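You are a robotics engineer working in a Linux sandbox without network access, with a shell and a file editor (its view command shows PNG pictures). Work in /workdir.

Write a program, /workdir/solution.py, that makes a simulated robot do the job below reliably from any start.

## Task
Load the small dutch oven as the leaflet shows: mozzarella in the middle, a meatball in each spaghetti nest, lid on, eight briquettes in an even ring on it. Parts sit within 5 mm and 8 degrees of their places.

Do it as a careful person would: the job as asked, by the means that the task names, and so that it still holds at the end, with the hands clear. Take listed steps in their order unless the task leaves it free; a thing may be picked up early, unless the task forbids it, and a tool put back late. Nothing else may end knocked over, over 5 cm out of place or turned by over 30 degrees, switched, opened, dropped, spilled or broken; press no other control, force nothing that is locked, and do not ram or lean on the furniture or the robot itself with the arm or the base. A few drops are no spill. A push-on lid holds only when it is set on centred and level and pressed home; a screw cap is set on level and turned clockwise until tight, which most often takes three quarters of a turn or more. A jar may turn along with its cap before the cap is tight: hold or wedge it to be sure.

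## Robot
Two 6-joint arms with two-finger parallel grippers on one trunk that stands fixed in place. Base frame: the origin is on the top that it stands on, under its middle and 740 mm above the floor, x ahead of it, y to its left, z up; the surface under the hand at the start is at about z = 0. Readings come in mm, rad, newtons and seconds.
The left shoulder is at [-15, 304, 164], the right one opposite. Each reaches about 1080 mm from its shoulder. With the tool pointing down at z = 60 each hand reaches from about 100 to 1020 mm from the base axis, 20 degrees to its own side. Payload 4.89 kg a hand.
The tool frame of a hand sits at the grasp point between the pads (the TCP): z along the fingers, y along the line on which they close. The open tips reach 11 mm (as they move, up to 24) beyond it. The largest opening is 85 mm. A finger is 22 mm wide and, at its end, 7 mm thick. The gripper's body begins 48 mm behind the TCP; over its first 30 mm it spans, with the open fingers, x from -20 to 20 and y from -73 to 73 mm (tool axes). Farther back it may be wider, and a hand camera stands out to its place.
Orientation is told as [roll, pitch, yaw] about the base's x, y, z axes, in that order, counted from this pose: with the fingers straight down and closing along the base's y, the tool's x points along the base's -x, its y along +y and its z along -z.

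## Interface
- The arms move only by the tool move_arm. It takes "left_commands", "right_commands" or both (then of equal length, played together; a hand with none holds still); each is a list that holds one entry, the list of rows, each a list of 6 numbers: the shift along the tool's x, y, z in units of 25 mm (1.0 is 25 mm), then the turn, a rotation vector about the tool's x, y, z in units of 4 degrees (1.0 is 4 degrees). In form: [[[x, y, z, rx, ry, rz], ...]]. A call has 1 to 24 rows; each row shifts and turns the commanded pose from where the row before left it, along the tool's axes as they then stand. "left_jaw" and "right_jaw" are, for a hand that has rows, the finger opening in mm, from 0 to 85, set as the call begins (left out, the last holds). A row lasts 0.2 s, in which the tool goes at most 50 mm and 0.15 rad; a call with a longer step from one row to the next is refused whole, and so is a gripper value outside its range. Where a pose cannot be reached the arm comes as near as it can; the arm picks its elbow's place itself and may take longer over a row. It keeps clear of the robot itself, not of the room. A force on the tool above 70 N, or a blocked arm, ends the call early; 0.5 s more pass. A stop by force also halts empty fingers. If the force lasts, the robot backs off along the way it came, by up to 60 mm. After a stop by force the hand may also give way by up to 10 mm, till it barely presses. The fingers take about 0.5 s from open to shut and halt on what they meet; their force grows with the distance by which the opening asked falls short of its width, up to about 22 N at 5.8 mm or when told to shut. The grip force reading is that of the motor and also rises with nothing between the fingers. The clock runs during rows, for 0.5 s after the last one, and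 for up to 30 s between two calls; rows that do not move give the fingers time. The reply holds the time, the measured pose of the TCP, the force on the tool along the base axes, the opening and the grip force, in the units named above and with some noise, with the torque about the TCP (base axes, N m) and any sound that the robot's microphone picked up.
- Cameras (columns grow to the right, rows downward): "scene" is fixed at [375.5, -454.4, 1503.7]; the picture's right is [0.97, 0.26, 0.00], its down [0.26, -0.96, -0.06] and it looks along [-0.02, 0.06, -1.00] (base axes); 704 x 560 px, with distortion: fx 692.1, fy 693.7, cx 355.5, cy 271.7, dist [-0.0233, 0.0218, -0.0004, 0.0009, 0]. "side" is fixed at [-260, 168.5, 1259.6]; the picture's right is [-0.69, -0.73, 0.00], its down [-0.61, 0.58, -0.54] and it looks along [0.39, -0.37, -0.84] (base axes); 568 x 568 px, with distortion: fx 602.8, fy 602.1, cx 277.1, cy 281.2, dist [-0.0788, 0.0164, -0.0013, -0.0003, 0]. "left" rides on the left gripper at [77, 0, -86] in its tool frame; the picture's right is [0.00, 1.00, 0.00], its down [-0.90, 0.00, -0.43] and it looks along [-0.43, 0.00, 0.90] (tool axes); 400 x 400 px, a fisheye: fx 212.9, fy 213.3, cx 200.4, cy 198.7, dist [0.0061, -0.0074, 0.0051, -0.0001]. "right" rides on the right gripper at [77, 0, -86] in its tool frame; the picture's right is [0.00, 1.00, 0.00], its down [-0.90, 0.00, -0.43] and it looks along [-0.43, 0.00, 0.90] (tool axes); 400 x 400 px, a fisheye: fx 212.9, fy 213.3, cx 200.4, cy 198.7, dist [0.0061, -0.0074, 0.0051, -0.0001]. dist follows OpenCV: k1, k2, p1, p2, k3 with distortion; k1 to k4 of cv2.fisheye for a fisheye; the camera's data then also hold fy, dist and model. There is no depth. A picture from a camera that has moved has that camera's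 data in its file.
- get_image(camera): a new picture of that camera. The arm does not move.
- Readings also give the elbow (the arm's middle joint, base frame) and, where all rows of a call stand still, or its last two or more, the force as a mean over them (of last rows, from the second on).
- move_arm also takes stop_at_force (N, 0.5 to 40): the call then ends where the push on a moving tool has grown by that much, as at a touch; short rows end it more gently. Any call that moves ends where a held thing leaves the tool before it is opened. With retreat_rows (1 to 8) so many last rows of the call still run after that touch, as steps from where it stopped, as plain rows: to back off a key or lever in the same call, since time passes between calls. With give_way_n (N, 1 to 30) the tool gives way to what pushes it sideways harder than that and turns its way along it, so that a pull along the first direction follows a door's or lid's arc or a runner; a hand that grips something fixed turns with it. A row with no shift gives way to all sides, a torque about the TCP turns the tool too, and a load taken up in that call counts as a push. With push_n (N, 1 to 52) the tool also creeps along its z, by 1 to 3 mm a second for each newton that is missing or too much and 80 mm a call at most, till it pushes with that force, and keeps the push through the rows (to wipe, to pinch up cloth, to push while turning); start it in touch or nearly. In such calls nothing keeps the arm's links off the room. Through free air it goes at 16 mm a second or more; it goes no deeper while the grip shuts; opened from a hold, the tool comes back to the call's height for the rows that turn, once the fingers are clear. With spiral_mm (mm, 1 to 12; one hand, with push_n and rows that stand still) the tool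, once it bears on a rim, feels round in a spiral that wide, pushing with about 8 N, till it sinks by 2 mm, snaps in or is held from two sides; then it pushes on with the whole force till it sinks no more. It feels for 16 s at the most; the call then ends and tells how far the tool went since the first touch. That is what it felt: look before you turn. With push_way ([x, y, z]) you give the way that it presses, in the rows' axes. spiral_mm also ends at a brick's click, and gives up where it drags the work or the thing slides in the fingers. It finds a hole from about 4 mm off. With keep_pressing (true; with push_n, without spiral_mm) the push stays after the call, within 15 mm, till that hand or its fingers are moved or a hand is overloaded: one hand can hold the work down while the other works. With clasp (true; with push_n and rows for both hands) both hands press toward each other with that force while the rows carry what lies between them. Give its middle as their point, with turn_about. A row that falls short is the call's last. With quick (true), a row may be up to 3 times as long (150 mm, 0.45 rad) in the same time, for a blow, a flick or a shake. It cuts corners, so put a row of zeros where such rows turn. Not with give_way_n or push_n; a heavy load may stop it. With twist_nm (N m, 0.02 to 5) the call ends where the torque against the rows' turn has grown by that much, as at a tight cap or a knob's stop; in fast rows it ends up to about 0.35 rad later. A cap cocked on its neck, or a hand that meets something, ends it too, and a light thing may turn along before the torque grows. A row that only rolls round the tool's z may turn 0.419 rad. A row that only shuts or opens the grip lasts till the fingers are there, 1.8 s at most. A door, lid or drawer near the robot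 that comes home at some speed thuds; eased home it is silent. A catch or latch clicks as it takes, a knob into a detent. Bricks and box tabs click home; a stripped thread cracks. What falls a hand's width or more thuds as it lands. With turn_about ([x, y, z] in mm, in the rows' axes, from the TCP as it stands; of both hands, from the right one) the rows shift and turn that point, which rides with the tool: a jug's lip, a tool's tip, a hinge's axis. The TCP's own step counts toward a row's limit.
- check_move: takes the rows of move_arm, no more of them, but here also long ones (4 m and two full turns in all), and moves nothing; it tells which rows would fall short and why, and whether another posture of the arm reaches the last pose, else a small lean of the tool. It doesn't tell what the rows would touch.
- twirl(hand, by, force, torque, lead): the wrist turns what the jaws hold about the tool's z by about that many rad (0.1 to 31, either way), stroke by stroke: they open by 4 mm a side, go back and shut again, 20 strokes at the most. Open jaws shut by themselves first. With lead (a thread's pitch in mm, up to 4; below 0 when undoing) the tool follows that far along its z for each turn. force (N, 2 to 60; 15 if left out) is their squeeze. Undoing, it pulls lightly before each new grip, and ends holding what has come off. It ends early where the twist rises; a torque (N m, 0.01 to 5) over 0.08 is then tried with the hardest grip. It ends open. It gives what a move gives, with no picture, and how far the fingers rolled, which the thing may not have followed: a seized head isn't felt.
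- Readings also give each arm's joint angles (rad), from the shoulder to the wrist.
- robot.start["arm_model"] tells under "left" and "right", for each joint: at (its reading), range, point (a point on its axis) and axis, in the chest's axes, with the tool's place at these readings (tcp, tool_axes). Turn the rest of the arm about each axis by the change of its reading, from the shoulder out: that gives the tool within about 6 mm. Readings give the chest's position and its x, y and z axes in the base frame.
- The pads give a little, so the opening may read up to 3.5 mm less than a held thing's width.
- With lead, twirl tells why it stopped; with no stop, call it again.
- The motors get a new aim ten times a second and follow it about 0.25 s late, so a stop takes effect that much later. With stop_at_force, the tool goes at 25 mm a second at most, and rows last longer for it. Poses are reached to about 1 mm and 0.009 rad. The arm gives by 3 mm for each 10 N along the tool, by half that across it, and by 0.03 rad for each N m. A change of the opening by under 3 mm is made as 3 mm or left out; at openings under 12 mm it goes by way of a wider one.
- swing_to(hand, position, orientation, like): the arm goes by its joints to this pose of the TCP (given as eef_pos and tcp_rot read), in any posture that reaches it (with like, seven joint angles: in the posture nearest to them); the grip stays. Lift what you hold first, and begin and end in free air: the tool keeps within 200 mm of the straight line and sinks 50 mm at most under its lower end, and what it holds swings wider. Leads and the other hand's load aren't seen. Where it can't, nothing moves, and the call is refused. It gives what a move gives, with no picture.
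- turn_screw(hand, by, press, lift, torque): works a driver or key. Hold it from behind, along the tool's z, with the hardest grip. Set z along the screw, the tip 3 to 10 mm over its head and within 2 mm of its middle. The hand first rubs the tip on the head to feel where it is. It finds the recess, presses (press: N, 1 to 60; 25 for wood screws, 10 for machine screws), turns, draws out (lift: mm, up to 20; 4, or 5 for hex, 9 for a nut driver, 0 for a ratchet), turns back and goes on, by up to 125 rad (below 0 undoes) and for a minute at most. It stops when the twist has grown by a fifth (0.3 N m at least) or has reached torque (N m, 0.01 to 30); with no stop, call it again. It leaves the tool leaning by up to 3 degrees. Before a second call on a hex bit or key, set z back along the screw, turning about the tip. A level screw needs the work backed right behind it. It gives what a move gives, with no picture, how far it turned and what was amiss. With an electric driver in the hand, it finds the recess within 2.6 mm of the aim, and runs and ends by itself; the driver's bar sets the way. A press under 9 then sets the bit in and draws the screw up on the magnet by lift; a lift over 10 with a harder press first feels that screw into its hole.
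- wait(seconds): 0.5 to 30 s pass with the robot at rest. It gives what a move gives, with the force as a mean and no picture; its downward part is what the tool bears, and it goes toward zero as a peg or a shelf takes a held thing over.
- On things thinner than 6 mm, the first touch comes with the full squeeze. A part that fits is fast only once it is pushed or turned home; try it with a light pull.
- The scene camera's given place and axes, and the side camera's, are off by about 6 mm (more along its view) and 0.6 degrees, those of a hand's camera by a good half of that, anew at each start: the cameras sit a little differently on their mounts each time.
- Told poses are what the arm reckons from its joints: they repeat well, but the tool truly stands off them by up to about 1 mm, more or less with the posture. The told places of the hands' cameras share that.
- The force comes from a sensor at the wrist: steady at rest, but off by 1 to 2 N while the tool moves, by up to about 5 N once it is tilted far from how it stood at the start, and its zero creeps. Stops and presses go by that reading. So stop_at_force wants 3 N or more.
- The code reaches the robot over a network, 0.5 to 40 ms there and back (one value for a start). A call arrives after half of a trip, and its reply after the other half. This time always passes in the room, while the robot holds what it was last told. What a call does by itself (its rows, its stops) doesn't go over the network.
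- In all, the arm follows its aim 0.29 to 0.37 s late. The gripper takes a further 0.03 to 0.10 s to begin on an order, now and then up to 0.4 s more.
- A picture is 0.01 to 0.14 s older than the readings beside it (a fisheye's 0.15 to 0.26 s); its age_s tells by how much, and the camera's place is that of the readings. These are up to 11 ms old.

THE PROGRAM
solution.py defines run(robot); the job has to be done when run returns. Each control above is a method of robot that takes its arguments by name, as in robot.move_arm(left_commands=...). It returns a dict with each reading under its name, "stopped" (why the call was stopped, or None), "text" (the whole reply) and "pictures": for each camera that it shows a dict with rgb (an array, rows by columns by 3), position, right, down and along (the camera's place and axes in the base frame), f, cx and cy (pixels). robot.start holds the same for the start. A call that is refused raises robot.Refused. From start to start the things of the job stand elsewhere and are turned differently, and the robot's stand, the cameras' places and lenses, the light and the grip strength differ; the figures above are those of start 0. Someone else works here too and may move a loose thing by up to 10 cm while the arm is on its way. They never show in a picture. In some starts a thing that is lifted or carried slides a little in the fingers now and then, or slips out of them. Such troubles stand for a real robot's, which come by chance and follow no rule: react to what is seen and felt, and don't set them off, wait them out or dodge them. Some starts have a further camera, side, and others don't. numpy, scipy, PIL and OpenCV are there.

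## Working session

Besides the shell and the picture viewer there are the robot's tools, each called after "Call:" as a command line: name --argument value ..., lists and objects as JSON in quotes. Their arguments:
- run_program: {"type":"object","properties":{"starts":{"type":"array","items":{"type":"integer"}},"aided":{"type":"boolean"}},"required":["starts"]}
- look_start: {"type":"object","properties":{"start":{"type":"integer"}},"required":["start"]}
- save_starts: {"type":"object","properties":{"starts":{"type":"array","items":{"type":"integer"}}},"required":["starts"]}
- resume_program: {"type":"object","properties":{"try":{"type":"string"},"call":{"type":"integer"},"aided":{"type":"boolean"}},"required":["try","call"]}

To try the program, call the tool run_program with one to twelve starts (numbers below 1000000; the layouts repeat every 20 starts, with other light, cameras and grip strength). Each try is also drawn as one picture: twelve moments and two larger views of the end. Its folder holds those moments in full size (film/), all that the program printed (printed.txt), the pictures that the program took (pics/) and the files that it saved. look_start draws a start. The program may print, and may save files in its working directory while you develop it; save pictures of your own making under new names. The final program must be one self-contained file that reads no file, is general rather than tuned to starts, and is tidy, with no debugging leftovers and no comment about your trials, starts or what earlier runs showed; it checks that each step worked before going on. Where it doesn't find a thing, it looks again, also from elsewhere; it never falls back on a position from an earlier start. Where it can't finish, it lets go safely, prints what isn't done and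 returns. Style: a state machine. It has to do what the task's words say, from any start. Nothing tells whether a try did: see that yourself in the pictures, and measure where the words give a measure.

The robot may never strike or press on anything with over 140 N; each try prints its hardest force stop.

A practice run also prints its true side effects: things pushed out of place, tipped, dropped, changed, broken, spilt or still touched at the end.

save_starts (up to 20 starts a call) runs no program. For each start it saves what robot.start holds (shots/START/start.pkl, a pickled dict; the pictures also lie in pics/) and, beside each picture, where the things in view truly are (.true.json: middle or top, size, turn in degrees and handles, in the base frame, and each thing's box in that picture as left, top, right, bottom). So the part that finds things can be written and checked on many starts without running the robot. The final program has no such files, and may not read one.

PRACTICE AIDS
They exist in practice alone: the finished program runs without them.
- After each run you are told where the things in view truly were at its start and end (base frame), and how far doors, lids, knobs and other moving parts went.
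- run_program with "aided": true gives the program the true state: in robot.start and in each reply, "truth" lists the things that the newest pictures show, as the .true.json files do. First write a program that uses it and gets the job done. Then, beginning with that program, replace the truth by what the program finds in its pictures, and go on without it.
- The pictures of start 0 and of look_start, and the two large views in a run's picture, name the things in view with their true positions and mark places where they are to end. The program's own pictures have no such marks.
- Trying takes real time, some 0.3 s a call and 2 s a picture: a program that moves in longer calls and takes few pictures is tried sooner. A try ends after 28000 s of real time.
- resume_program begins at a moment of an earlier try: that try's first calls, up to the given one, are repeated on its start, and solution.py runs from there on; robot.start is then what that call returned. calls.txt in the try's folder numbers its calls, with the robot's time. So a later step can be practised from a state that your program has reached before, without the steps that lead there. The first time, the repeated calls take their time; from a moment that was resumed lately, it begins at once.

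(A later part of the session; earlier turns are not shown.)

```bash
cd /workdir/dev; cat p_job.py
```

```text
# ---------------------------------------------------------------- the job

class State(Enum):
    SURVEY = auto()    # find the oven and the leaflet
    MEASURE = auto()   # measure the oven's place and turn, and the mount of the hand's camera
    INSPECT = auto()   # look at the oven and take up the first step that isn't done
    SEARCH = auto()    # look round for the thing that the step needs
    APPROACH = auto()  # choose the thing and the arm, and look closely
    DRAG = auto()      # pull the lid to where its handle can be taken
    TURN = auto()      # roll a nest that lies upside down back on to its foot
    PICK = auto()
    PLACE = auto()
    RECOVER = auto()   # get clear after a snag
    FINISH = auto()
    END = auto()


PLAN = ([(MOZZARELLA, 0, 0)]
        + [(kind, NEST_RING, turn * DEG) for kind in (NEST, MEATBALL) for turn in (0, 120, 240)]
        + [(LID, 0, 90 * DEG)]
        + [(BRIQUETTE, BRIQUETTE_RING, turn * DEG) for turn in (225, 180, 270, 135, 315, 90, 0, 45)])
LID_STEP = 7
MOST_TRIES, MOST_SNAGS, MOST_STATES = 9, 30, 400
TIGHT, LOOSE = (3.0, 6 * DEG), (4.5, 7.5 * DEG)  # how far off a part may seem, at first and later
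AWKWARD = 5                                      # the cost of a grip above which the lid is dragged first


class Job:
    def __init__(self, robot):
        self.robot, self.room = robot, Room()
        self.arm, other = (Arm(robot, side, self.room) for side in ("right", "left"))
        self.arm.other, other.other = other, self.arm
        self.done = set()        # the steps of the plan that were seen to be done
        self.tries = Counter()
        self.snags = 0
        self.step = None
        self.goal = None         # where the thing of the present step is to go
        self.sure = False        # whether the oven has been measured since the last grip
        self.thing = None
        self.close_view = None
        self.mottling = Mottling()
        self.lost_oven = False
        self.turn_known_at = None  # where the oven stood when its turn was measured
        self.held = None         # the grip and the lean, while the thing is in the hand
        self.put = None          # the arm, the spot and the hand's yaw of the last thing let go
        self.vacated = []        # spots from which things were taken
        self.troubles = []       # arms and places at which a grip has failed
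        self.hints = []          # places at which a thing was lost

    def run(self):
        state, count = State.SURVEY, 0
        while state is not State.END:
            count += 1
            if count > MOST_STATES or self.snags > MOST_SNAGS:
                state = State.FINISH
            try:
                state = getattr(self, state.name.lower())()
            except (Snag, self.robot.Refused) as snag:
                print(f"{state.name.lower()}: {snag}")
                self.snags += 1
                state = {State.SURVEY: State.FINISH, State.FINISH: State.END}.get(state, State.RECOVER)

    # ------------------------------------------------------------ states

    def survey(self):
        room, arms = self.room, (self.arm, self.arm.other)
        pictures = self.robot.start["pictures"]
        hands = [View(pictures[arm.side], arm.opening) for arm in arms]
        for _ in range(4):
            place = find_oven(hands + [View(pictures[name]) for name in ("scene", "side") if name in pictures])
            if place is not None:
                hands.sort(key=lambda view: apart(view.place, place))
                room.leaflet = find_leaflet(hands[0], place) or find_leaflet(hands[1], place)
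            if room.leaflet:
                break
            for arm in arms:
                arm.rise(70)
            hands, pictures = [arm.view() for arm in arms], self.robot.get_image(camera="scene")["pictures"]
        else:
            raise Snag("the oven and the leaflet don't show")
        fit = fit_rings(hands[:1], OVEN_RINGS, place)
        room.oven = Spot(fit[0] if fit else place)
        room.ground = [[*room.oven.place[:2], 130]] + [[*arm.chain.shoulder[:2], 150] for arm in arms]
        for arm in arms:
            arm.choose_rest()
        return State.MEASURE

    def measure(self):
        room, views = self.room, []
        if not self.held:
            self.use(self.arm_to_see(room.oven.place + UP * RIM_Z, 190))
        arm, self.sure = self.arm, False
        calibrate = arm.mount is None
        for distance, aside in ((340, 0), (190, 0), (250, 70), (250, -70)) if calibrate else ((300, 0), (215, 0)):
            views.append(arm.look_at(room.oven.place + [0, aside, (self.level() + RIM_Z) / 2], distance))
            fit = self.fit_oven(views, room.oven.place, calibrate)
            if fit is None and self.spot_oven(views[-1]):
                return State.INSPECT
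            if fit is None:
                raise Snag("the oven isn't where it was")
            self.move_oven(fit[0], room.oven.yaw)
        if self.turn_known_at is None or apart(self.turn_known_at, fit[0]) > 4:
            self.move_oven(fit[0], room.oven.yaw + self.oven_turn(views))
            self.turn_known_at = fit[0]
        self.sure, self.lost_oven = True, False
        if calibrate:
            arm.mount = fit[2]
            for view in views:
                self.scan(view, room.oven.place, 480, renew=False)
        return State.PLACE if self.held else State.INSPECT

    def inspect(self):
        room = self.room
        self.use(self.arm_to_see(room.oven.place + UP * RIM_Z, 190))
        if self.arm.mount is None or (self.lost_oven and not self.lid_astray()):
            return State.MEASURE
        view = self.arm.look_at(room.oven.place + UP * self.level(), 215)
        if self.lid_astray():
            if not any(self.see_lid(view, place) for place in [room.lid().place, *spot_lids(view, room.lid().place, 130)]):
                room.things.remove(room.lid())
                raise Snag("the lid isn't on the oven")
        elif fit := self.sight_oven(view):
            self.move_oven(fit[0], room.oven.yaw)
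        else:
            return State.MEASURE
        self.scan(view, room.oven.place, RIM_RADIUS)
        self.learn_aim()
        checked = {LID_STEP, None}
        while (step := self.open_step()) not in checked and self.tries[step]:
            checked.add(step)
            goal = self.goal_of(step)
            self.scan(self.arm.look_at(goal.middle, 175), goal.place, 45)
        return self.take_up(step)

    def search(self):
        room, kind, visited = self.room, self.goal.kind, []
        kin = [thing.place for thing in room.things if thing.kind in FOOD and kind in FOOD and not room.on_oven(thing)]
        round_oven = [room.oven.place + [x, y, 0] for y in (250, -250, 0, 480, -480) for x in (-120, 120)]
        for distance in (330, 230):
            for point in self.hints[::-1] + kin + round_oven:
                if any(apart(point, place) < 90 and distance == far for place, far in visited):
                    continue
                visited.append((point, distance))
                try:
                    self.arm = self.arm_to_see(at_height(point, 0), distance)
                    self.arm.other.park()
                    self.scan(self.arm.look_at(at_height(point, 0), distance), point, distance)
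                except Snag as snag:
                    print(f"search: {snag}")
                if self.spares():
                    return State.APPROACH
        print(f"No {kind.name} is to be found.")
        return State.FINISH

    def approach(self):
        room = self.room
        if not self.spares():
            return State.SEARCH
        arm, thing = self.choose(self.spares())
        self.use(arm)
        if arm.mount is None:
            return State.MEASURE
        self.close_view = arm.look_at(thing.middle, 230 if thing.kind is LID else 180)
        self.scan(self.close_view, thing.place, 130)
        self.thing = room.nearest(thing.kind, thing.place, 15)
        if self.thing is None:
            self.hints.append(thing.place)
            return State.APPROACH
        for other in room.things:
            if (other.kind is thing.kind is BRIQUETTE and not room.on_oven(other)
                    and apart(other.place, thing.place) < 80 and room.shows(self.close_view, other)):
                self.mottling.learn(self.close_view, other)
        if self.thing.overturned and room.on_oven(self.thing):
            self.goal = self.free_spot(NEST)
        elif self.thing.overturned:
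            return State.TURN
        elif thing.kind is LID and not room.covered() and arm.best_grip(self.thing, self.goal)[0].min() > AWKWARD:
            return State.DRAG
        return State.PICK

    def drag(self):
        arm, lid = self.arm, self.thing
        cost, pose, shift = arm.best_drag(lid, self.goal)
        if cost >= arm.best_grip(lid, self.goal)[0].min():
            return State.PICK
        arm.jaws(0)
        arm.go(pose, np.zeros(()), HOVER)
        if arm.slide(pose, 5, touch=6):
            raise Snag("the fingers met something on their way to the lid's rim")
        slack = shift / length(shift) * 6
        arm.slide(pose + np.r_[shift + slack, 0, 0], 8)
        lid.place = lid.place + shift
        arm.slide(pose + np.r_[shift, 0, 0], 4)
        arm.clear_off()
        arm.jaws(85)
        return State.APPROACH

    def turn(self):
        arm, nest, grip = self.arm, self.thing, NEST.grips[0]
        self.tries[self.step] += 1
        self.troubles.append((arm, nest.place))
        sweeps, costs = arm.sweeps(nest, grip)
        arm.jaws(grip.opened)
        first, last = sweeps[arm.go(sweeps[:, 0], costs, HOVER, nest)]
        on_edge = NEST.radius - NEST.height / 2
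        for before, after in ((0, on_edge), (on_edge, 0)):
            if arm.slide(raised(first, before), 2.5, touch=6):
                raise Snag("the fingers met something on their way to the nest")
            if not arm.shut_on(grip):
                raise Snag("the fingers missed the nest")
            arm.slide(raised(first, 30), 5)
            arm.slide(raised(last, 30), 5)
            arm.slide(raised(last, after - 1), 1.5, touch=4)
            arm.jaws(grip.released)
        self.let_go(grip.opened)
        return State.APPROACH

    def pick(self):
        arm, thing = self.arm, self.thing
        self.tries[self.step] += 1
        self.troubles.append((arm, thing.place))
        cost, takes, grip = arm.best_grip(thing, self.goal)
        arm.jaws(grip.opened)
        turn, lean = np.unravel_index(arm.go(takes, cost, HOVER, thing), cost.shape)
        self.confirm(thing, arm.view())
        pose = grip_poses(thing, grip, grip.turns, LEANS)[turn, lean]
        arm.misses.append(pose)
        if arm.slide(raised(pose, 22), 5, touch=5) or arm.slide(pose, 2.5, touch=5):
            if arm.pose[2] - pose[2] > 5:
                raise Snag(f"the fingers met something on their way to the {thing.kind.name}")
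            arm.rise(1)
        if not arm.shut_on(grip):
            raise Snag(f"the fingers missed the {thing.kind.name}")
        self.room.things.remove(thing)
        if not self.room.on_oven(thing):
            self.vacated.append(replace(thing))
        self.held, self.sure, arm.load, arm.looks = (grip, LEANS[lean]), False, thing.kind, []
        arm.rise(HOVER)
        if not arm.holds(grip):
            raise Snag(f"the {thing.kind.name} has stayed behind")
        self.troubles.pop()
        arm.misses.pop()
        return State.PLACE

    def place(self):
        arm, goal, (grip, lean) = self.arm, self.goal, self.held
        hover = max(RIM_Z + 25 - goal.place[2], 50) if self.room.on_oven(goal) else HOVER
        puts = grip_poses(goal, grip, grip.turns, np.array([lean]))[:, 0]
        pose = puts[arm.go(puts, arm.cost(puts, grip.released, WAY_UP, load=goal.kind), hover)]
        view = arm.view()
        if not arm.holds(grip):
            raise Snag(f"the {goal.kind.name} is no longer in the hand")
        if self.room.on_oven(goal):
            if goal.kind is LID:
                lid = fit_lid([view], goal.place + UP * hover)
                if self.tries[self.step] < 4 and not (lid and apart(lid.place, goal.place) < 5.5 and lid.tilt < 5 * DEG):
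                    raise Snag("the lid has shifted in the fingers")
            elif not (self.sure or self.sight_oven(view)):
                return State.MEASURE
        arm.slide(raised(pose, 12), 5, touch=9 if goal.kind is LID else 5)
        arm.slide(raised(pose, -3 if goal.kind is LID else -0.5), 1, touch=9 if goal.kind is LID else 3.5)
        if arm.pose[2] - pose[2] > 12 and self.room.on_oven(goal):
            raise Snag(f"the {goal.kind.name} met something above its place")
        self.put = arm, replace(goal, place=goal.place + at_height(arm.pose - pose, 0)), arm.pose[3]
        self.let_go(grip.released)
        self.room.add(self.put[1])
        return State.INSPECT

    def recover(self):
        arm = self.arm
        arm.read(self.robot.wait(seconds=0.5))
        if arm.load and arm.holds(self.held[0]):
            arm.clear_off()
            self.goal = self.free_spot(arm.load)
            return State.PLACE
        lost, place = self.held, at_height(arm.pose, 0)
        if lost or arm.opening < 80:
            self.let_go(min(arm.opening + 5, 85))
        if lost:
            self.hints.append(place)
            self.scan(arm.look_at(place, 330), place, 330)
        return State.INSPECT

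    def finish(self):
        arm = self.arm
        missing = Counter(kind.name for step, (kind, _, _) in enumerate(PLAN) if step not in self.done)
        print("Not done: " + ", ".join(f"{count} x {name}" for name, count in missing.items()) if missing
              else "The oven is loaded.")
        if arm.load:
            arm.slide(raised(arm.pose, -arm.pose[2]), 2.5, touch=4)
            self.let_go(self.held[0].released)
        if self.room.oven:
            arm.park()
        return State.END

    # ------------------------------------------------------------ deciding

    def goal_of(self, step):
        (kind, radius, turn), oven = PLAN[step], self.room.oven
        if kind is LID:
            return Spot(oven.place + UP * LID_SEAT, oven.yaw + turn, LID)
        middle = (oven.place + self.room.lid().place) / 2 if kind is BRIQUETTE and self.room.covered() else oven.place
        place = middle + heading(oven.yaw + turn) * radius
        nest = kind is MEATBALL and self.room.nearest(NEST, place, 12)
        return self.room.stand(kind, (nest.place + place) / 2 if nest else place, oven.yaw + turn)

    def thing_on(self, step):
        """The thing that sits as a step wants it, if there is one."""
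        goal = self.goal_of(step)
        settled = step in self.done or self.tries[step] > 2 or goal.kind in (MEATBALL, LID)
        reach, turn = LOOSE if settled else TIGHT
        thing = self.room.nearest(goal.kind, goal.place, reach)
        if (thing and abs(thing.place[2] - goal.place[2]) < 2 and thing.tilt < turn
                and not (goal.kind.period and abs(wrap(thing.yaw - goal.yaw, goal.kind.period)) > turn)):
            return thing
        return None

    def open_step(self):
        """Notes which steps are done, and gives the first that isn't."""
        hidden = self.done & set(range(LID_STEP)) if self.room.covered() else set()
        self.done = hidden | {step for step in range(len(PLAN)) if self.thing_on(step)}
        return min(set(range(len(PLAN))) - self.done, default=None)

    def take_up(self, step):
        """Sets the goal: the step's own, or a free spot for what is in its way."""
        room, self.step = self.room, step
        if step is None or self.tries[step] >= MOST_TRIES:
            return State.FINISH
        self.goal = self.goal_of(step)
        in_the_way = [room.lid()] if room.covered() and step <= LID_STEP else [
            thing for thing in self.strays() if thing.kind is not self.goal.kind
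            and apart(thing.place, self.goal.place) < thing.kind.radius + self.goal.kind.radius + 8]
        if in_the_way:
            self.goal = self.free_spot(in_the_way[0].kind)
        return State.APPROACH

    def strays(self):
        """The things in or on the oven that don't sit as they should."""
        placed = [self.thing_on(step) for step in self.done]
        return [thing for thing in self.room.things if self.room.on_oven(thing) and thing not in placed
                and not (self.room.covered() and thing.place[2] < RIM_Z / 2)]

    def spares(self):
        """The things that could be taken to the goal; one that lies astray in the oven comes first."""
        strays = [thing for thing in self.strays() if thing.kind is self.goal.kind]
        if strays or not self.room.on_oven(self.goal):
            return sorted(strays, key=lambda thing: apart(thing.place, self.goal.place))[:1]
        return [thing for thing in self.room.things if thing.kind is self.goal.kind and not self.room.on_oven(thing)]

    def free_spot(self, kind):
        """A spot off the oven where a thing can be put down."""
        for spot in self.vacated:
            if spot.kind is kind and all(apart(spot.place, thing.place) > kind.radius + thing.kind.radius
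                                         for thing in self.room.things if not self.room.on_oven(thing)):
                return replace(spot, axis=UP)
        raise Snag(f"there is no free spot for the {kind.name}")

    def effort(self, arm, thing):
        """The cost of an arm's best way to deal with a thing."""
        if thing.overturned and not self.room.on_oven(thing):
            return arm.sweeps(thing, NEST.grips[0])[1].min() + 3
        cost = arm.best_grip(thing, self.goal)[0].min()
        if thing.kind is LID and cost > AWKWARD and not self.room.covered():
            return min(cost, arm.best_drag(thing, self.goal)[0])
        return cost

    def choose(self, things):
        """The arm and the thing that make the easiest grip."""
        options = []
        for arm in (self.arm, self.arm.other):
            for thing in sorted(things, key=lambda thing: apart(thing.place, self.goal.place)):
                cost = min(self.effort(arm, thing), 30) + 2 * (arm is not self.arm)
                cost += 3 * sum(by is arm and apart(place, thing.place) < 15 for by, place in self.troubles)
                if cost < 2.5:
                    return arm, thing
                options.append((cost, arm, thing))
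        return min(options, key=lambda option: option[0])[1:]

    def arm_to_see(self, point, distance):
        for arm in (self.arm, self.arm.other):
            if np.isfinite(arm.lookouts(point, distance)[1]).any():
                return arm
        raise Snag("neither hand can look there")

    # ------------------------------------------------------------ acting

    def use(self, arm):
        self.arm = arm
        arm.other.park()

    def let_go(self, opening):
        self.held = self.arm.load = None
        self.arm.jaws(opening)
        self.arm.clear_off()
        self.arm.jaws(85)

    # ------------------------------------------------------------ seeing

    def level(self):
        """The height of what shows from above in the middle of the oven."""
        return LID_SEAT + LID_FACE if self.room.covered() else SAUCE_Z

    def fit_oven(self, views, rough, calibrate=False):
        """Fits the oven's rim and sauce, or the lid once that is on."""
        if LID_STEP not in self.done:
            return fit_rings(views, OVEN_RINGS, at_height(rough, 0), calibrate=calibrate)
        seat = self.room.lid().place - self.room.oven.place
        fit = fit_rings(views, LID_RINGS, at_height(rough, 0) + seat, calibrate=calibrate)
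        return fit and (fit[0] - seat, *fit[1:])

    def confirm(self, thing, view):
        """Refines a thing's place, and its height, with a second view."""
        if thing.kind is LID:
            seen = fit_lid([self.close_view, view], thing.place)
        elif thing.kind is BRIQUETTE and self.room.on_oven(thing):
            seen = thing
        else:
            seen = fit_part([self.close_view, view], thing)
        if seen is None or apart(seen.place, thing.place) > (10 if seen.tilt and thing.kind is LID else 4):
            raise Snag(f"the {thing.kind.name} isn't where it was")
        floor = min((0.0, thing.place[2]), key=lambda z: abs(z - seen.place[2]))
        thing.place = at_height(seen.place, (floor + seen.place[2]) / 2) if abs(floor - seen.place[2]) < 3 else seen.place

    def learn_aim(self):
        """Aligns the arm with its camera by the thing it has just let go, unless that may have settled."""
        if self.put:
            (arm, spot, yaw), self.put = self.put, None
            seen = self.room.nearest(spot.kind, spot.place, 5)
            if arm is self.arm and seen not in (None, spot) and spot.kind not in (MEATBALL, LID):
                arm.align(seen.place - spot.place, yaw)

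    def sight_oven(self, view):
        """The oven's fit in a view, if it shows where it was."""
        fit = self.fit_oven([view], self.room.oven.place)
        return fit if fit and apart(fit[0], self.room.oven.place) < 3 else None

    def oven_turn(self, views):
        """How far the oven has turned: by its ears or, where the lid hides them, by the lid's handle."""
        oven, lid = self.room.oven, self.room.lid()
        if self.room.covered():
            return wrap(find_bar(views, lid.place, np.eye(3)) - lid.yaw, math.pi)
        return wrap(find_ears(views, oven.place) - oven.yaw, math.pi)

    def move_oven(self, place, yaw):
        """Notes where the oven stands; what is in it, and a goal on it, go along."""
        room, oven = self.room, self.room.oven
        turn = Rotation.from_rotvec(UP * (yaw - oven.yaw))
        for spot in room.things + ([self.goal] if self.goal else []):
            if room.on_oven(spot):
                spot.place, spot.yaw = at_height(place, 0) + turn.apply(spot.place - oven.place), spot.yaw + yaw - oven.yaw
        oven.place, oven.yaw = at_height(place, 0), yaw
        room.ground[0][:2] = place[:2]

    def spot_oven(self, view):
        """Notes the rough place at which a view shows the oven. True if, instead, it shows the
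        lid lying astray on it."""
        room, self.lost_oven = self.room, True
        lids = spot_lids(view, room.oven.place + UP * LID_SEAT, 130)
        for guess in lids if LID_STEP in self.done else [find_oven([view])]:
            if guess is not None and (fit := self.fit_oven([view], guess, self.arm.mount is None)):
                self.move_oven(fit[0], room.oven.yaw)
                return False
        return not (room.lid() or self.held) and any(self.see_lid(view, place) for place in lids)

    def lid_astray(self):
        return self.room.covered() and LID_STEP not in self.done

    def see_lid(self, view, rough):
        lid = fit_lid([view], rough)
        if lid:
            self.room.things = [thing for thing in self.room.things if thing.kind is not LID]
            self.room.add(lid)
        return lid

    def find_parts(self, view, kind, centre, reach):
        """The parts of a kind that a view shows within reach of a place: on the table, in the oven or on its lid."""
        room, found = self.room, []
        if kind is BRIQUETTE and room.covered():
            found = [room.stand(kind, spot.place, spot.yaw)
                     for spot in self.mottling.find(view, room.lid().place + UP * LID_FACE, 88)
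                     if apart(spot.place, centre) < reach]
        for level in [TRAY_Z] * (reach > RIM_RADIUS) + [SAUCE_Z] * (kind in FOOD and not room.covered()):
            for rough in spot_parts(view, kind, at_height(centre, level), reach):
                rough = room.stand(kind, rough.place, rough.yaw)
                spot = abs(rough.place[2] - level) < 15 and fit_part([view], rough)
                if (spot and not room.hides(view.place, spot.middle)
                        and all(apart(spot.place, other.place) > 1.5 * kind.radius for other in found)):
                    found.append(spot)
        return found

    def scan(self, view, centre, reach, renew=True):
        """Notes the things that a view shows within reach of a place. To renew is to trust
        the view more than what was known."""
        room = self.room
        if not room.covered() and (renew or not room.lid()):
            lids = [place for place in spot_lids(view, at_height(centre, 0), reach)
                    if apart(place, room.oven.place) > SAUCE_RADIUS + LID_RADIUS - 10 and not room.hides(view.place, place)]
            if not any(self.see_lid(view, place) for place in lids) and (lid := room.nearest(LID, centre, reach / 2)):
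                room.things.remove(lid)
        for kind in (*FOOD, BRIQUETTE):
            found = self.find_parts(view, kind, centre, reach)
            for thing in [thing for thing in room.things if thing.kind is kind]:
                again = [spot for spot in found if apart(spot.place, thing.place) < 1.5 * kind.radius]
                gone = apart(thing.place, centre) < reach - 10 and room.shows(view, thing)
                if renew and (again or gone):
                    room.things.remove(thing)
                else:
                    found = [spot for spot in found if spot not in again]
            for spot in found:
                room.add(spot)


def run(robot):
    Job(robot).run()
```

```bash
cd /workdir/dev; cat p_room.py; cat m6.py; cat xb.sh build.sh; cat t71.py
```

```text
# ---------------------------------------------------------------- what is known of the room

POLE = np.array([[-10 - 0.2 * z, 0, z + 70, 55] for z in range(0, 700, 50)] + [[35, 0, 70, 48]], float)


def corner_gap(outside, above):
    """Gap to a body, from how far a point lies beside it and above it."""
    return np.hypot(np.maximum(outside, 0), np.maximum(above, 0)) + np.minimum(np.maximum(outside, above), 0)


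def wall_gap(balls, centre, foot, top):
    """Gap to a thin round wall whose section runs from foot to top, both (radius, z)."""
    section, run = np.stack([apart(balls, centre), balls[..., 2] - centre[2]], -1) - foot, np.subtract(top, foot)
    return length(section - np.clip(section @ run / (run @ run), 0, 1)[..., None] * run) - 2.5


@dataclass
class Room:
    oven: Spot = None
    leaflet: Spot = None
    things: list = field(default_factory=list)
    ground: list = field(default_factory=list)  # [x, y, radius] of the patches where the kit was seen

    def gap(self, balls, taken=None):
        """Smallest gap, for each pose, from balls to the room; they may touch what is to be taken."""
        place, ears = self.oven.place, self.oven.yaw + math.pi / 2
        gaps = [balls[..., 2], wall_gap(balls, place, (85, 0), (RIM_RADIUS - 2.5, RIM_Z - 2.5))]
        gaps += [length(balls[..., :3] - place - heading(ears + turn * DEG) * (EAR_REACH - 12) - UP * (EAR_Z - 6)) - 13
                 for turn in (-7, 7, 173, 187)]
        posts = [(place, SAUCE_RADIUS, SAUCE_Z)]
        for thing in self.things:
            if thing.kind is LID:
                gaps.append(wall_gap(balls, thing.place, (102, 3), (LID_RADIUS - 1.5, LID_EDGE - 2)))
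                posts.append((thing.place, 100, thing.place[2] + LID_FACE))
                posts += [(thing.place + heading(thing.yaw) * shift, 8, thing.place[2] + LID_TOP)
                          for shift in (-18, -6, 6, 18) if thing is not taken]
            elif thing is not taken:
                posts.append((thing.place, thing.kind.radius, thing.place[2] + thing.kind.height))
        gaps += [corner_gap(apart(balls, place) - radius, balls[..., 2] - top) for place, radius, top in posts]
        if self.leaflet:
            left, _, face = page_axes(self.leaflet.yaw)
            offset = balls[..., :3] - self.leaflet.place
            beside = np.hypot(np.maximum(abs(offset @ left) - PAGE_WIDTH / 2 - 20, 0), np.maximum(offset @ face - 8, 0))
            gaps.append(corner_gap(beside, offset[..., 2] - PAGE_HEIGHT * math.cos(PAGE_LEAN) - 25))
            gaps.append(PAGE_HEIGHT * math.sin(PAGE_LEAN) + 70 - offset[..., 0])
        return np.minimum((np.min(gaps, 0) - balls[..., 3]).min(1), gap_between(balls, POLE[None]))

    def beyond(self, balls):
        """How far balls lie outside the ground on which the kit was seen."""
        patches = np.array(self.ground)
        return (apart(balls[:, :, None], patches) - patches[:, 2]).min(2)

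    def overhang(self, balls):
        """How far low balls reach out over unknown ground."""
        reach = np.minimum(self.beyond(balls), 3 * (170 - balls[..., 2]) + 2 * balls[..., 3]) + balls[..., 3]
        return np.maximum(reach, 0).max(1)

    def unknown_gap(self, balls):
        """Gap to what may stand on unknown ground: the farther out, the higher it may be."""
        flank = (balls[..., 2] - 2.5 * (self.beyond(balls) - 110)) / 2.7
        return (np.maximum(flank, balls[..., 2] - 280) - balls[..., 3]).min(1)

    def free(self, balls, taken):
        return np.minimum(self.gap(balls, taken), self.unknown_gap(balls))

    def lid(self):
        return next((thing for thing in self.things if thing.kind is LID), None)

    def covered(self):
        return self.lid() is not None and self.lid().place[2] > RIM_Z / 2

    def on_oven(self, spot):
        return apart(spot.place, self.oven.place) < RIM_RADIUS

    def stand(self, kind, place, yaw=0.0):
        """The spot of a small part that stands on whatever there is at a place."""
        z, brim, lid = TRAY_Z, 0.0, self.lid()
        if lid and apart(place, lid.place) < LID_RADIUS:
            z, brim = lid.place[2] + LID_FACE, lid.place[2] + LID_FACE + 7
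        elif kind is MEATBALL and (nest := self.nearest(NEST, place, 12)):
            z, brim = nest.place[2] + NEST_FLOOR, nest.place[2] + NEST.height
        elif apart(place, self.oven.place) < RIM_RADIUS:
            z = SAUCE_Z
        return Spot(at_height(place, z), yaw, kind, brim)

    def nearest(self, kind, place, reach):
        near = [thing for thing in self.things if thing.kind is kind and apart(thing.place, place) < reach]
        return min(near, key=lambda thing: apart(thing.place, place), default=None)

    def add(self, thing):
        self.things.append(thing)
        self.ground.append([*thing.place[:2], thing.kind.radius + 12])

    def shows(self, view, thing):
        """Whether a view has a good sight of where a thing stands."""
        rim = thing.middle + AROUND[::10] * thing.kind.radius
        share = (view.place[2] - RIM_Z) / (view.place[2] - thing.middle[2])
        through = apart(view.place + (rim - view.place) * share, self.oven.place) < RIM_RADIUS
        hidden = thing.place[2] < RIM_Z / 2 and (through.any() if self.covered() or not self.on_oven(thing) else not through.all())
        steep = apart(view.place, thing.place) < 0.7 * (view.place[2] - thing.middle[2])
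        return steep and not hidden and view.sample(view.clear, rim[None])[1].mean() > 0.8

    def hides(self, eye, point):
        """Whether the leaflet, whose drawings look like parts, lies on a line of sight."""
        left, upward, face = page_axes(self.leaflet.yaw)
        before, behind = (eye - self.leaflet.place) @ face, (point - self.leaflet.place) @ face
        hit = eye + (point - eye) * before / (before - behind + 1e-9) - self.leaflet.place
        return before * behind < 0 and abs(hit @ left) < PAGE_WIDTH / 2 + 15 and hit @ upward < PAGE_HEIGHT + 25


def run(robot):
    a = X(robot, 'left'); grip = NEST.grips[0]
    def where():
        t = min(a.truth('nest'), key=lambda t: apart(np.array(t['centre']), a.pose)); return t
    def pose(t, yaw, deeper, lean=0.):
        return grip_poses(Spot(np.array([*t['centre'][:2], t['centre'][2] - 13.]), 0, NEST), replace(grip, higher=-deeper), [yaw], np.array([lean]))[0, 0]
    for yaw in (-60, -75, -45, -90):
        t = where(); p = pose(t, yaw * DEG, 0); a.slide(raised(p, 35), 5); a.slide(p, 2.5); a.shut_on(grip); a.rise(35)
        if a.holds(grip): break
        a.jaws(63)
    p = pose(dict(centre=[340, 235, 13]), -60 * DEG, 0); a.slide(raised(p, 39), 8); a.slide(p, 2.5); a.jaws(63); a.rise(35)
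    for lean, rel in [(l, r) for l in (0, 14, 21, -14) for r in (107, 113, 119, 158)]:
        for deeper in (-0.7, 1.8):
            t = where(); yaw = wrap((t['yaw'] + rel + 60) * DEG, math.pi) / DEG - 60
            p = pose(t, yaw * DEG, deeper, lean * DEG); a.slide(raised(p, 35), 8); a.slide(p, 5)
            seq = []; asked = 51.8
            while asked > 47:
                a.jaws(asked + STROKE); a.jaws(asked); f = a.mean_squeeze(); seq.append(f)
                if f > 1.1: break
                asked -= 0.1 if f > 0.25 else 0.4
            note = ''
            try:
                a.rise(30); up = a.mean_squeeze()
                for way in (1, -2, 1): a.slide(a.pose + [0, 20 * way, 0, 0, 0], 20)
            except Snag as e: note = 'LEFT'; up = -1
            print('lean %d rel %4.0f deeper %.1f ask %.1f f %.1f up %.1f end %.1f %s tilt %d' % (lean, (yaw - t['yaw']) % 180, deeper, asked, f, up, a.mean_squeeze(), note, t['tilt']))
            if a.mean_squeeze() > 0.25: a.slide(p, 5)
            a.jaws(63); a.slide(raised(p, 35), 8)
#!/bin/bash
cd /workdir/dev; cat p_head.py p_view.py p_kit.py p_find.py p_arm.py p_room.py p_move.py xhead.py $1 > ../solution.py
#!/bin/bash
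# build.sh [cheat flags | -]  : with an argument adds the dev tail
cd /workdir/dev
cat p_head.py p_view.py p_kit.py p_find.py p_arm.py p_room.py p_move.py p_job.py > /workdir/solution.py
if [ -n "$1" ]; then sed "s/__CHEAT__/'$1'/" tail.py >> /workdir/solution.py; fi
python -m py_compile /workdir/solution.py && wc -l /workdir/solution.py
import sys,re,os
kind=sys.argv[1]; out=[]
for d in sys.argv[2:]:
    T=open(d+'/trace.txt').read().split('\n')
    for i,l in enumerate(T):
        if l.startswith('PICK') and kind in l:
            j=i+1
            while not T[j][:1].isupper(): j+=1
            blk=T[i:j]; seq=[]; ask=None; after=None; lean=None
            for n,b in enumerate(blk):
                if m:=re.search(r'jaw (\S+)',b): ask=float(m.group(1))
                if (m:=re.search(r'pic .*\] \[ *(\S+) +(\S+) *\]',b)) and lean is None: lean=float(m.group(2))
                if m:=re.search(r'squeeze (\S+) w (\S+)',b):
                    if 'jaw' in blk[n-1]: seq.append((ask,float(m.group(1))))
                    else: after=float(m.group(1))
            if not seq: continue
            k=j+1
            while not T[k][:1].isupper(): k+=1
            ih=[np for np in T[j:k] if 'in hand' in np]
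            ok='BEHIND' if any('behind' in b for b in blk) else 'LEFT' if any('left the tool' in b for b in T[i:k]) else 'ok' if ih and max(abs(float(x)) for x in re.search(r'\[(.*)\]',ih[0]).group(1).split())<10 else 'LOST'
            g=[b.split(' g ')[1].split()[0] for b in T[j:k] if ' rows ' in b]
            first=next((a for a,f in seq if f>0.3),None)
            out.append((seq[-1][1],'%-9s %-6s lean %3.0f ask %.1f under %.1f after %s g %s | %s'%(os.path.basename(d)[:3]+'_'+d.split('start')[1],ok,lean,seq[-1][0],first-seq[-1][0],after,','.join(g),' '.join('%.1f'%f for a,f in seq[-8:]))))
for f,l in sorted(out): print(l)
```

```bash
cd /workdir/dev; python t71.py nest ../runs/035_start* ../runs/036_start*
```

```text
035_80    ok     lean   7 ask 52.0 under 1.0 after None g 0.8,1.0 | 0.2 0.5 0.1 0.0 0.7 0.8
036_104   BEHIND lean  14 ask 50.6 under 0.0 after 0.13 g  | 0.1 0.1 0.0 0.0 0.1 0.1 0.0 0.8
036_104   BEHIND lean  20 ask 49.9 under 1.5 after 0.13 g  | 0.1 0.6 0.5 0.4 0.4 0.5 0.6 0.8
035_86    ok     lean  14 ask 52.6 under 0.0 after None g 1.3,1.1 | 0.0 0.0 0.8
036_108   BEHIND lean   7 ask 50.6 under 0.0 after 0.13 g  | 0.1 0.1 0.0 0.0 0.1 0.2 0.1 0.8
036_108   BEHIND lean  21 ask 51.4 under 0.0 after 0.03 g  | 0.1 0.0 0.0 0.1 0.1 0.8
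035_91    LOST   lean   0 ask 50.2 under 0.0 after None g 0.0,0.1 | 0.0 0.0 0.1 0.1 0.1 0.0 0.1 0.8
036_107   BEHIND lean  -7 ask 49.8 under 2.4 after 0.0 g  | 0.5 0.4 0.1 0.2 0.2 0.4 0.0 0.8
036_111   ok     lean   0 ask 52.5 under 0.9 after 0.47 g 1.4,0.7 | 0.3 0.1 0.1 0.8
036_112   ok     lean   7 ask 49.5 under 3.9 after 0.5 g 1.0,0.7 | 0.1 0.1 0.5 0.1 0.0 0.6 0.2 0.8
035_102   LOST   lean   7 ask 50.2 under 0.0 after None g 0.0,0.1 | 0.0 0.0 0.0 0.0 0.0 0.1 0.3 0.9
035_102   ok     lean  14 ask 53.4 under 0.0 after None g 0.4,0.6 | 0.9
036_106   ok     lean -14 ask 49.7 under 0.9 after 1.17 g 1.0,1.0 | 0.1 0.0 0.0 0.1 0.7 0.1 0.0 0.9
036_112   ok     lean   0 ask 51.4 under 0.0 after 0.53 g 0.1,0.5 | 0.1 0.0 0.3 0.1 0.0 0.9
035_80    ok     lean  14 ask 52.9 under 0.5 after None g 1.3,1.6 | 0.7 0.2 0.9
035_86    LOST   lean -14 ask 49.2 under 3.0 after None g 0.0,0.1 | 0.3 0.2 0.3 0.4 0.7 0.6 0.2 0.9
035_86    ok     lean -14 ask 51.4 under 0.0 after None g 1.0,1.6 | 0.1 0.1 0.1 0.1 0.0 0.9
036_110   ok     lean  14 ask 53.0 under 0.0 after 1.37 g 1.2,1.0 | 0.2 0.9
035_83    ok     lean  14 ask 52.2 under 0.0 after None g 1.0,0.8 | 0.2 0.1 0.1 0.9
035_99    ok     lean   7 ask 50.8 under 0.6 after None g 0.4,1.3 | 0.1 0.0 0.0 0.0 0.4 0.4 0.2 0.9
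036_105   BEHIND lean   7 ask 49.4 under 0.0 after 0.0 g  | 0.1 0.1 0.1 0.1 0.1 0.0 0.1 0.9
036_105   BEHIND lean -21 ask 50.4 under 1.0 after 0.1 g  | 0.1 0.1 0.0 0.3 0.5 0.2 0.1 0.9
036_107   ok     lean -21 ask 52.6 under 0.0 after 1.3 g 1.7,0.7 | 0.0 0.0 0.9
036_112   ok     lean  21 ask 52.6 under 0.0 after 1.13 g 0.5,0.5 | 0.2 0.1 0.9
036_113   ok     lean   7 ask 50.9 under 0.5 after 0.83 g 1.5,0.9 | 0.0 0.1 0.1 0.1 0.0 0.6 0.1 0.9
036_105   ok     lean -14 ask 52.5 under 0.9 after 1.03 g 1.5,0.9 | 0.3 0.1 0.0 1.0
036_113   ok     lean  14 ask 52.2 under 0.0 after 0.7 g 1.0,1.4 | 0.1 0.1 0.0 1.0
035_86    ok     lean   7 ask 48.7 under 0.7 after None g 1.1,1.6 | 0.1 0.1 0.1 0.5 0.7 0.4 0.0 1.0
035_91    ok     lean  14 ask 53.4 under 0.0 after None g 0.7,0.6 | 1.0
035_83    ok     lean  -0 ask 50.9 under 0.5 after None g 1.1,0.7 | 0.2 0.1 0.2 0.1 0.1 0.7 0.2 1.0
035_99    ok     lean  14 ask 52.9 under 0.5 after None g 0.8,1.3 | 0.4 0.0 1.0
036_106   ok     lean  -7 ask 50.9 under 0.5 after 1.27 g 1.1,1.1 | 0.1 0.1 0.1 0.1 0.1 0.7 0.1 1.0
036_108   LOST   lean -14 ask 50.6 under 0.0 after 1.33 g 0.0,0.3 | 0.1 0.1 0.1 0.1 0.1 0.2 0.1 1.0
036_108   ok     lean  21 ask 52.6 under 0.0 after 1.07 g 0.7,1.2 | 0.0 0.0 1.0
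036_113   ok     lean   0 ask 52.2 under 0.0 after 1.07 g 0.9,1.2 | 0.1 0.0 0.1 1.0
036_114   ok     lean -14 ask 52.5 under 0.9 after 1.1 g 0.7,1.8 | 0.5 0.1 0.0 1.1
035_98    ok     lean  -7 ask 52.2 under 0.0 after None g 0.9,1.1 | 0.0 0.1 0.0 1.1
036_104   ok     lean   0 ask 50.6 under 0.0 after 1.23 g 0.8,1.1 | 0.0 0.0 0.1 0.1 0.1 0.3 0.2 1.1
036_111   ok     lean  -7 ask 53.4 under 0.0 after 1.13 g 0.8,1.0 | 1.1
035_102   ok     lean   0 ask 50.4 under 1.0 after None g 1.1,1.4 | 0.1 0.1 0.1 0.4 0.4 0.0 0.1 1.1
035_77    ok     lean   7 ask 51.0 under 0.0 after None g 1.3,1.4 | 0.0 0.1 0.0 0.1 0.0 0.1 1.1
035_83    ok     lean  -7 ask 52.5 under 0.9 after None g 1.3,0.7 | 0.6 0.1 0.1 1.1
036_104   ok     lean  28 ask 50.6 under 0.0 after 1.73 g 1.5,0.7 | 0.0 0.1 0.1 0.1 0.0 0.3 0.2 1.1
036_105   ok     lean  14 ask 52.8 under 0.6 after 1.23 g 1.7,1.1 | 0.5 0.5 0.2 1.1
036_109   ok     lean  14 ask 52.5 under 0.9 after 1.57 g 1.4,1.5 | 0.5 0.1 0.1 1.1
035_98    ok     lean  -7 ask 52.2 under 0.0 after None g 1.8,1.2 | 0.1 0.0 0.0 1.2
035_99    ok     lean   0 ask 50.4 under 1.8 after None g 1.1,0.8 | 0.0 0.3 0.0 0.1 0.7 0.3 0.1 1.2
036_107   ok     lean  -7 ask 51.4 under 0.0 after 0.83 g 1.4,1.1 | 0.0 0.0 0.0 0.1 0.1 1.2
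035_80    ok     lean  -7 ask 51.0 under 0.0 after None g 1.3,1.1 | 0.1 0.1 0.1 0.1 0.2 0.0 1.2
036_108   ok     lean   0 ask 52.6 under 0.0 after 0.97 g 0.1,1.5 | 0.1 0.0 1.2
036_111   ok     lean  14 ask 52.6 under 0.0 after 1.17 g 1.1,1.0 | 0.3 0.1 1.2
036_108   ok     lean  21 ask 52.6 under 0.0 after 0.93 g 1.7,1.0 | 0.1 0.1 1.2
036_104   ok     lean -21 ask 50.8 under 0.6 after 1.27 g 1.3,1.5 | 0.1 0.0 0.1 0.0 0.4 0.5 0.2 1.3
036_110   ok     lean  14 ask 52.5 under 0.9 after 1.0 g 0.6,0.8 | 0.5 0.0 0.1 1.3
036_103   ok     lean   0 ask 51.0 under 0.0 after 1.27 g 1.4,1.1 | 0.1 0.1 0.0 0.1 0.1 0.1 1.3
036_105   ok     lean  14 ask 51.7 under 0.5 after 1.33 g 1.9,1.3 | 0.1 0.0 0.1 0.4 0.1 1.3
035_86    LOST   lean  14 ask 52.6 under 0.0 after None g 0.1,0.0 | 0.1 0.1 1.3
035_91    ok     lean  -0 ask 53.0 under 0.0 after None g 1.4,1.2 | 0.1 1.3
036_114   ok     lean  -7 ask 51.3 under 1.7 after 1.13 g 0.9,0.7 | 0.0 0.4 0.1 0.0 0.2 0.1 1.3
036_103   ok     lean  14 ask 52.1 under 0.9 after 1.1 g 1.6,1.0 | 0.0 0.5 0.2 0.1 1.4
036_110   ok     lean   7 ask 52.6 under 0.0 after 1.17 g 1.3,1.0 | 0.3 0.1 1.4
036_107   ok     lean   0 ask 52.2 under 0.0 after 1.27 g 1.6,1.2 | 0.1 0.0 0.0 1.4
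036_114   ok     lean   7 ask 49.8 under 0.0 after 1.6 g 1.2,1.4 | 0.0 0.1 0.1 0.2 0.0 0.3 0.1 1.4
035_98    ok     lean   7 ask 51.4 under 0.0 after None g 0.9,1.8 | 0.1 0.1 0.1 0.3 0.2 1.5
035_91    ok     lean   7 ask 52.6 under 0.0 after None g 0.6,1.3 | 0.0 0.0 1.5
036_103   ok     lean  -7 ask 52.5 under 0.9 after 1.33 g 0.9,2.1 | 0.6 0.1 0.1 1.5
036_106   ok     lean   7 ask 49.4 under 0.0 after 1.33 g 1.3,1.1 | 0.0 0.0 0.1 0.0 0.1 0.0 0.0 1.6
035_77    ok     lean  21 ask 52.5 under 0.9 after None g 1.1,1.4 | 0.4 0.1 0.1 1.6
036_109   ok     lean   0 ask 52.4 under 1.0 after 1.2 g 1.5,1.5 | 0.4 0.1 0.5 0.2 1.6
035_77    ok     lean   0 ask 50.6 under 0.0 after None g 1.6,1.5 | 0.1 0.1 0.1 0.1 0.0 0.1 0.1 1.7
036_109   ok     lean  -0 ask 50.6 under 0.0 after 1.8 g 2.0,2.4 | 0.0 0.0 0.1 0.0 0.1 0.1 0.0 1.8
035_102   LEFT   lean  21 ask 48.9 under 1.7 after None g 1.0,1.0 | 0.2 0.3 0.1 0.7 0.2 0.7 0.7 2.2
```

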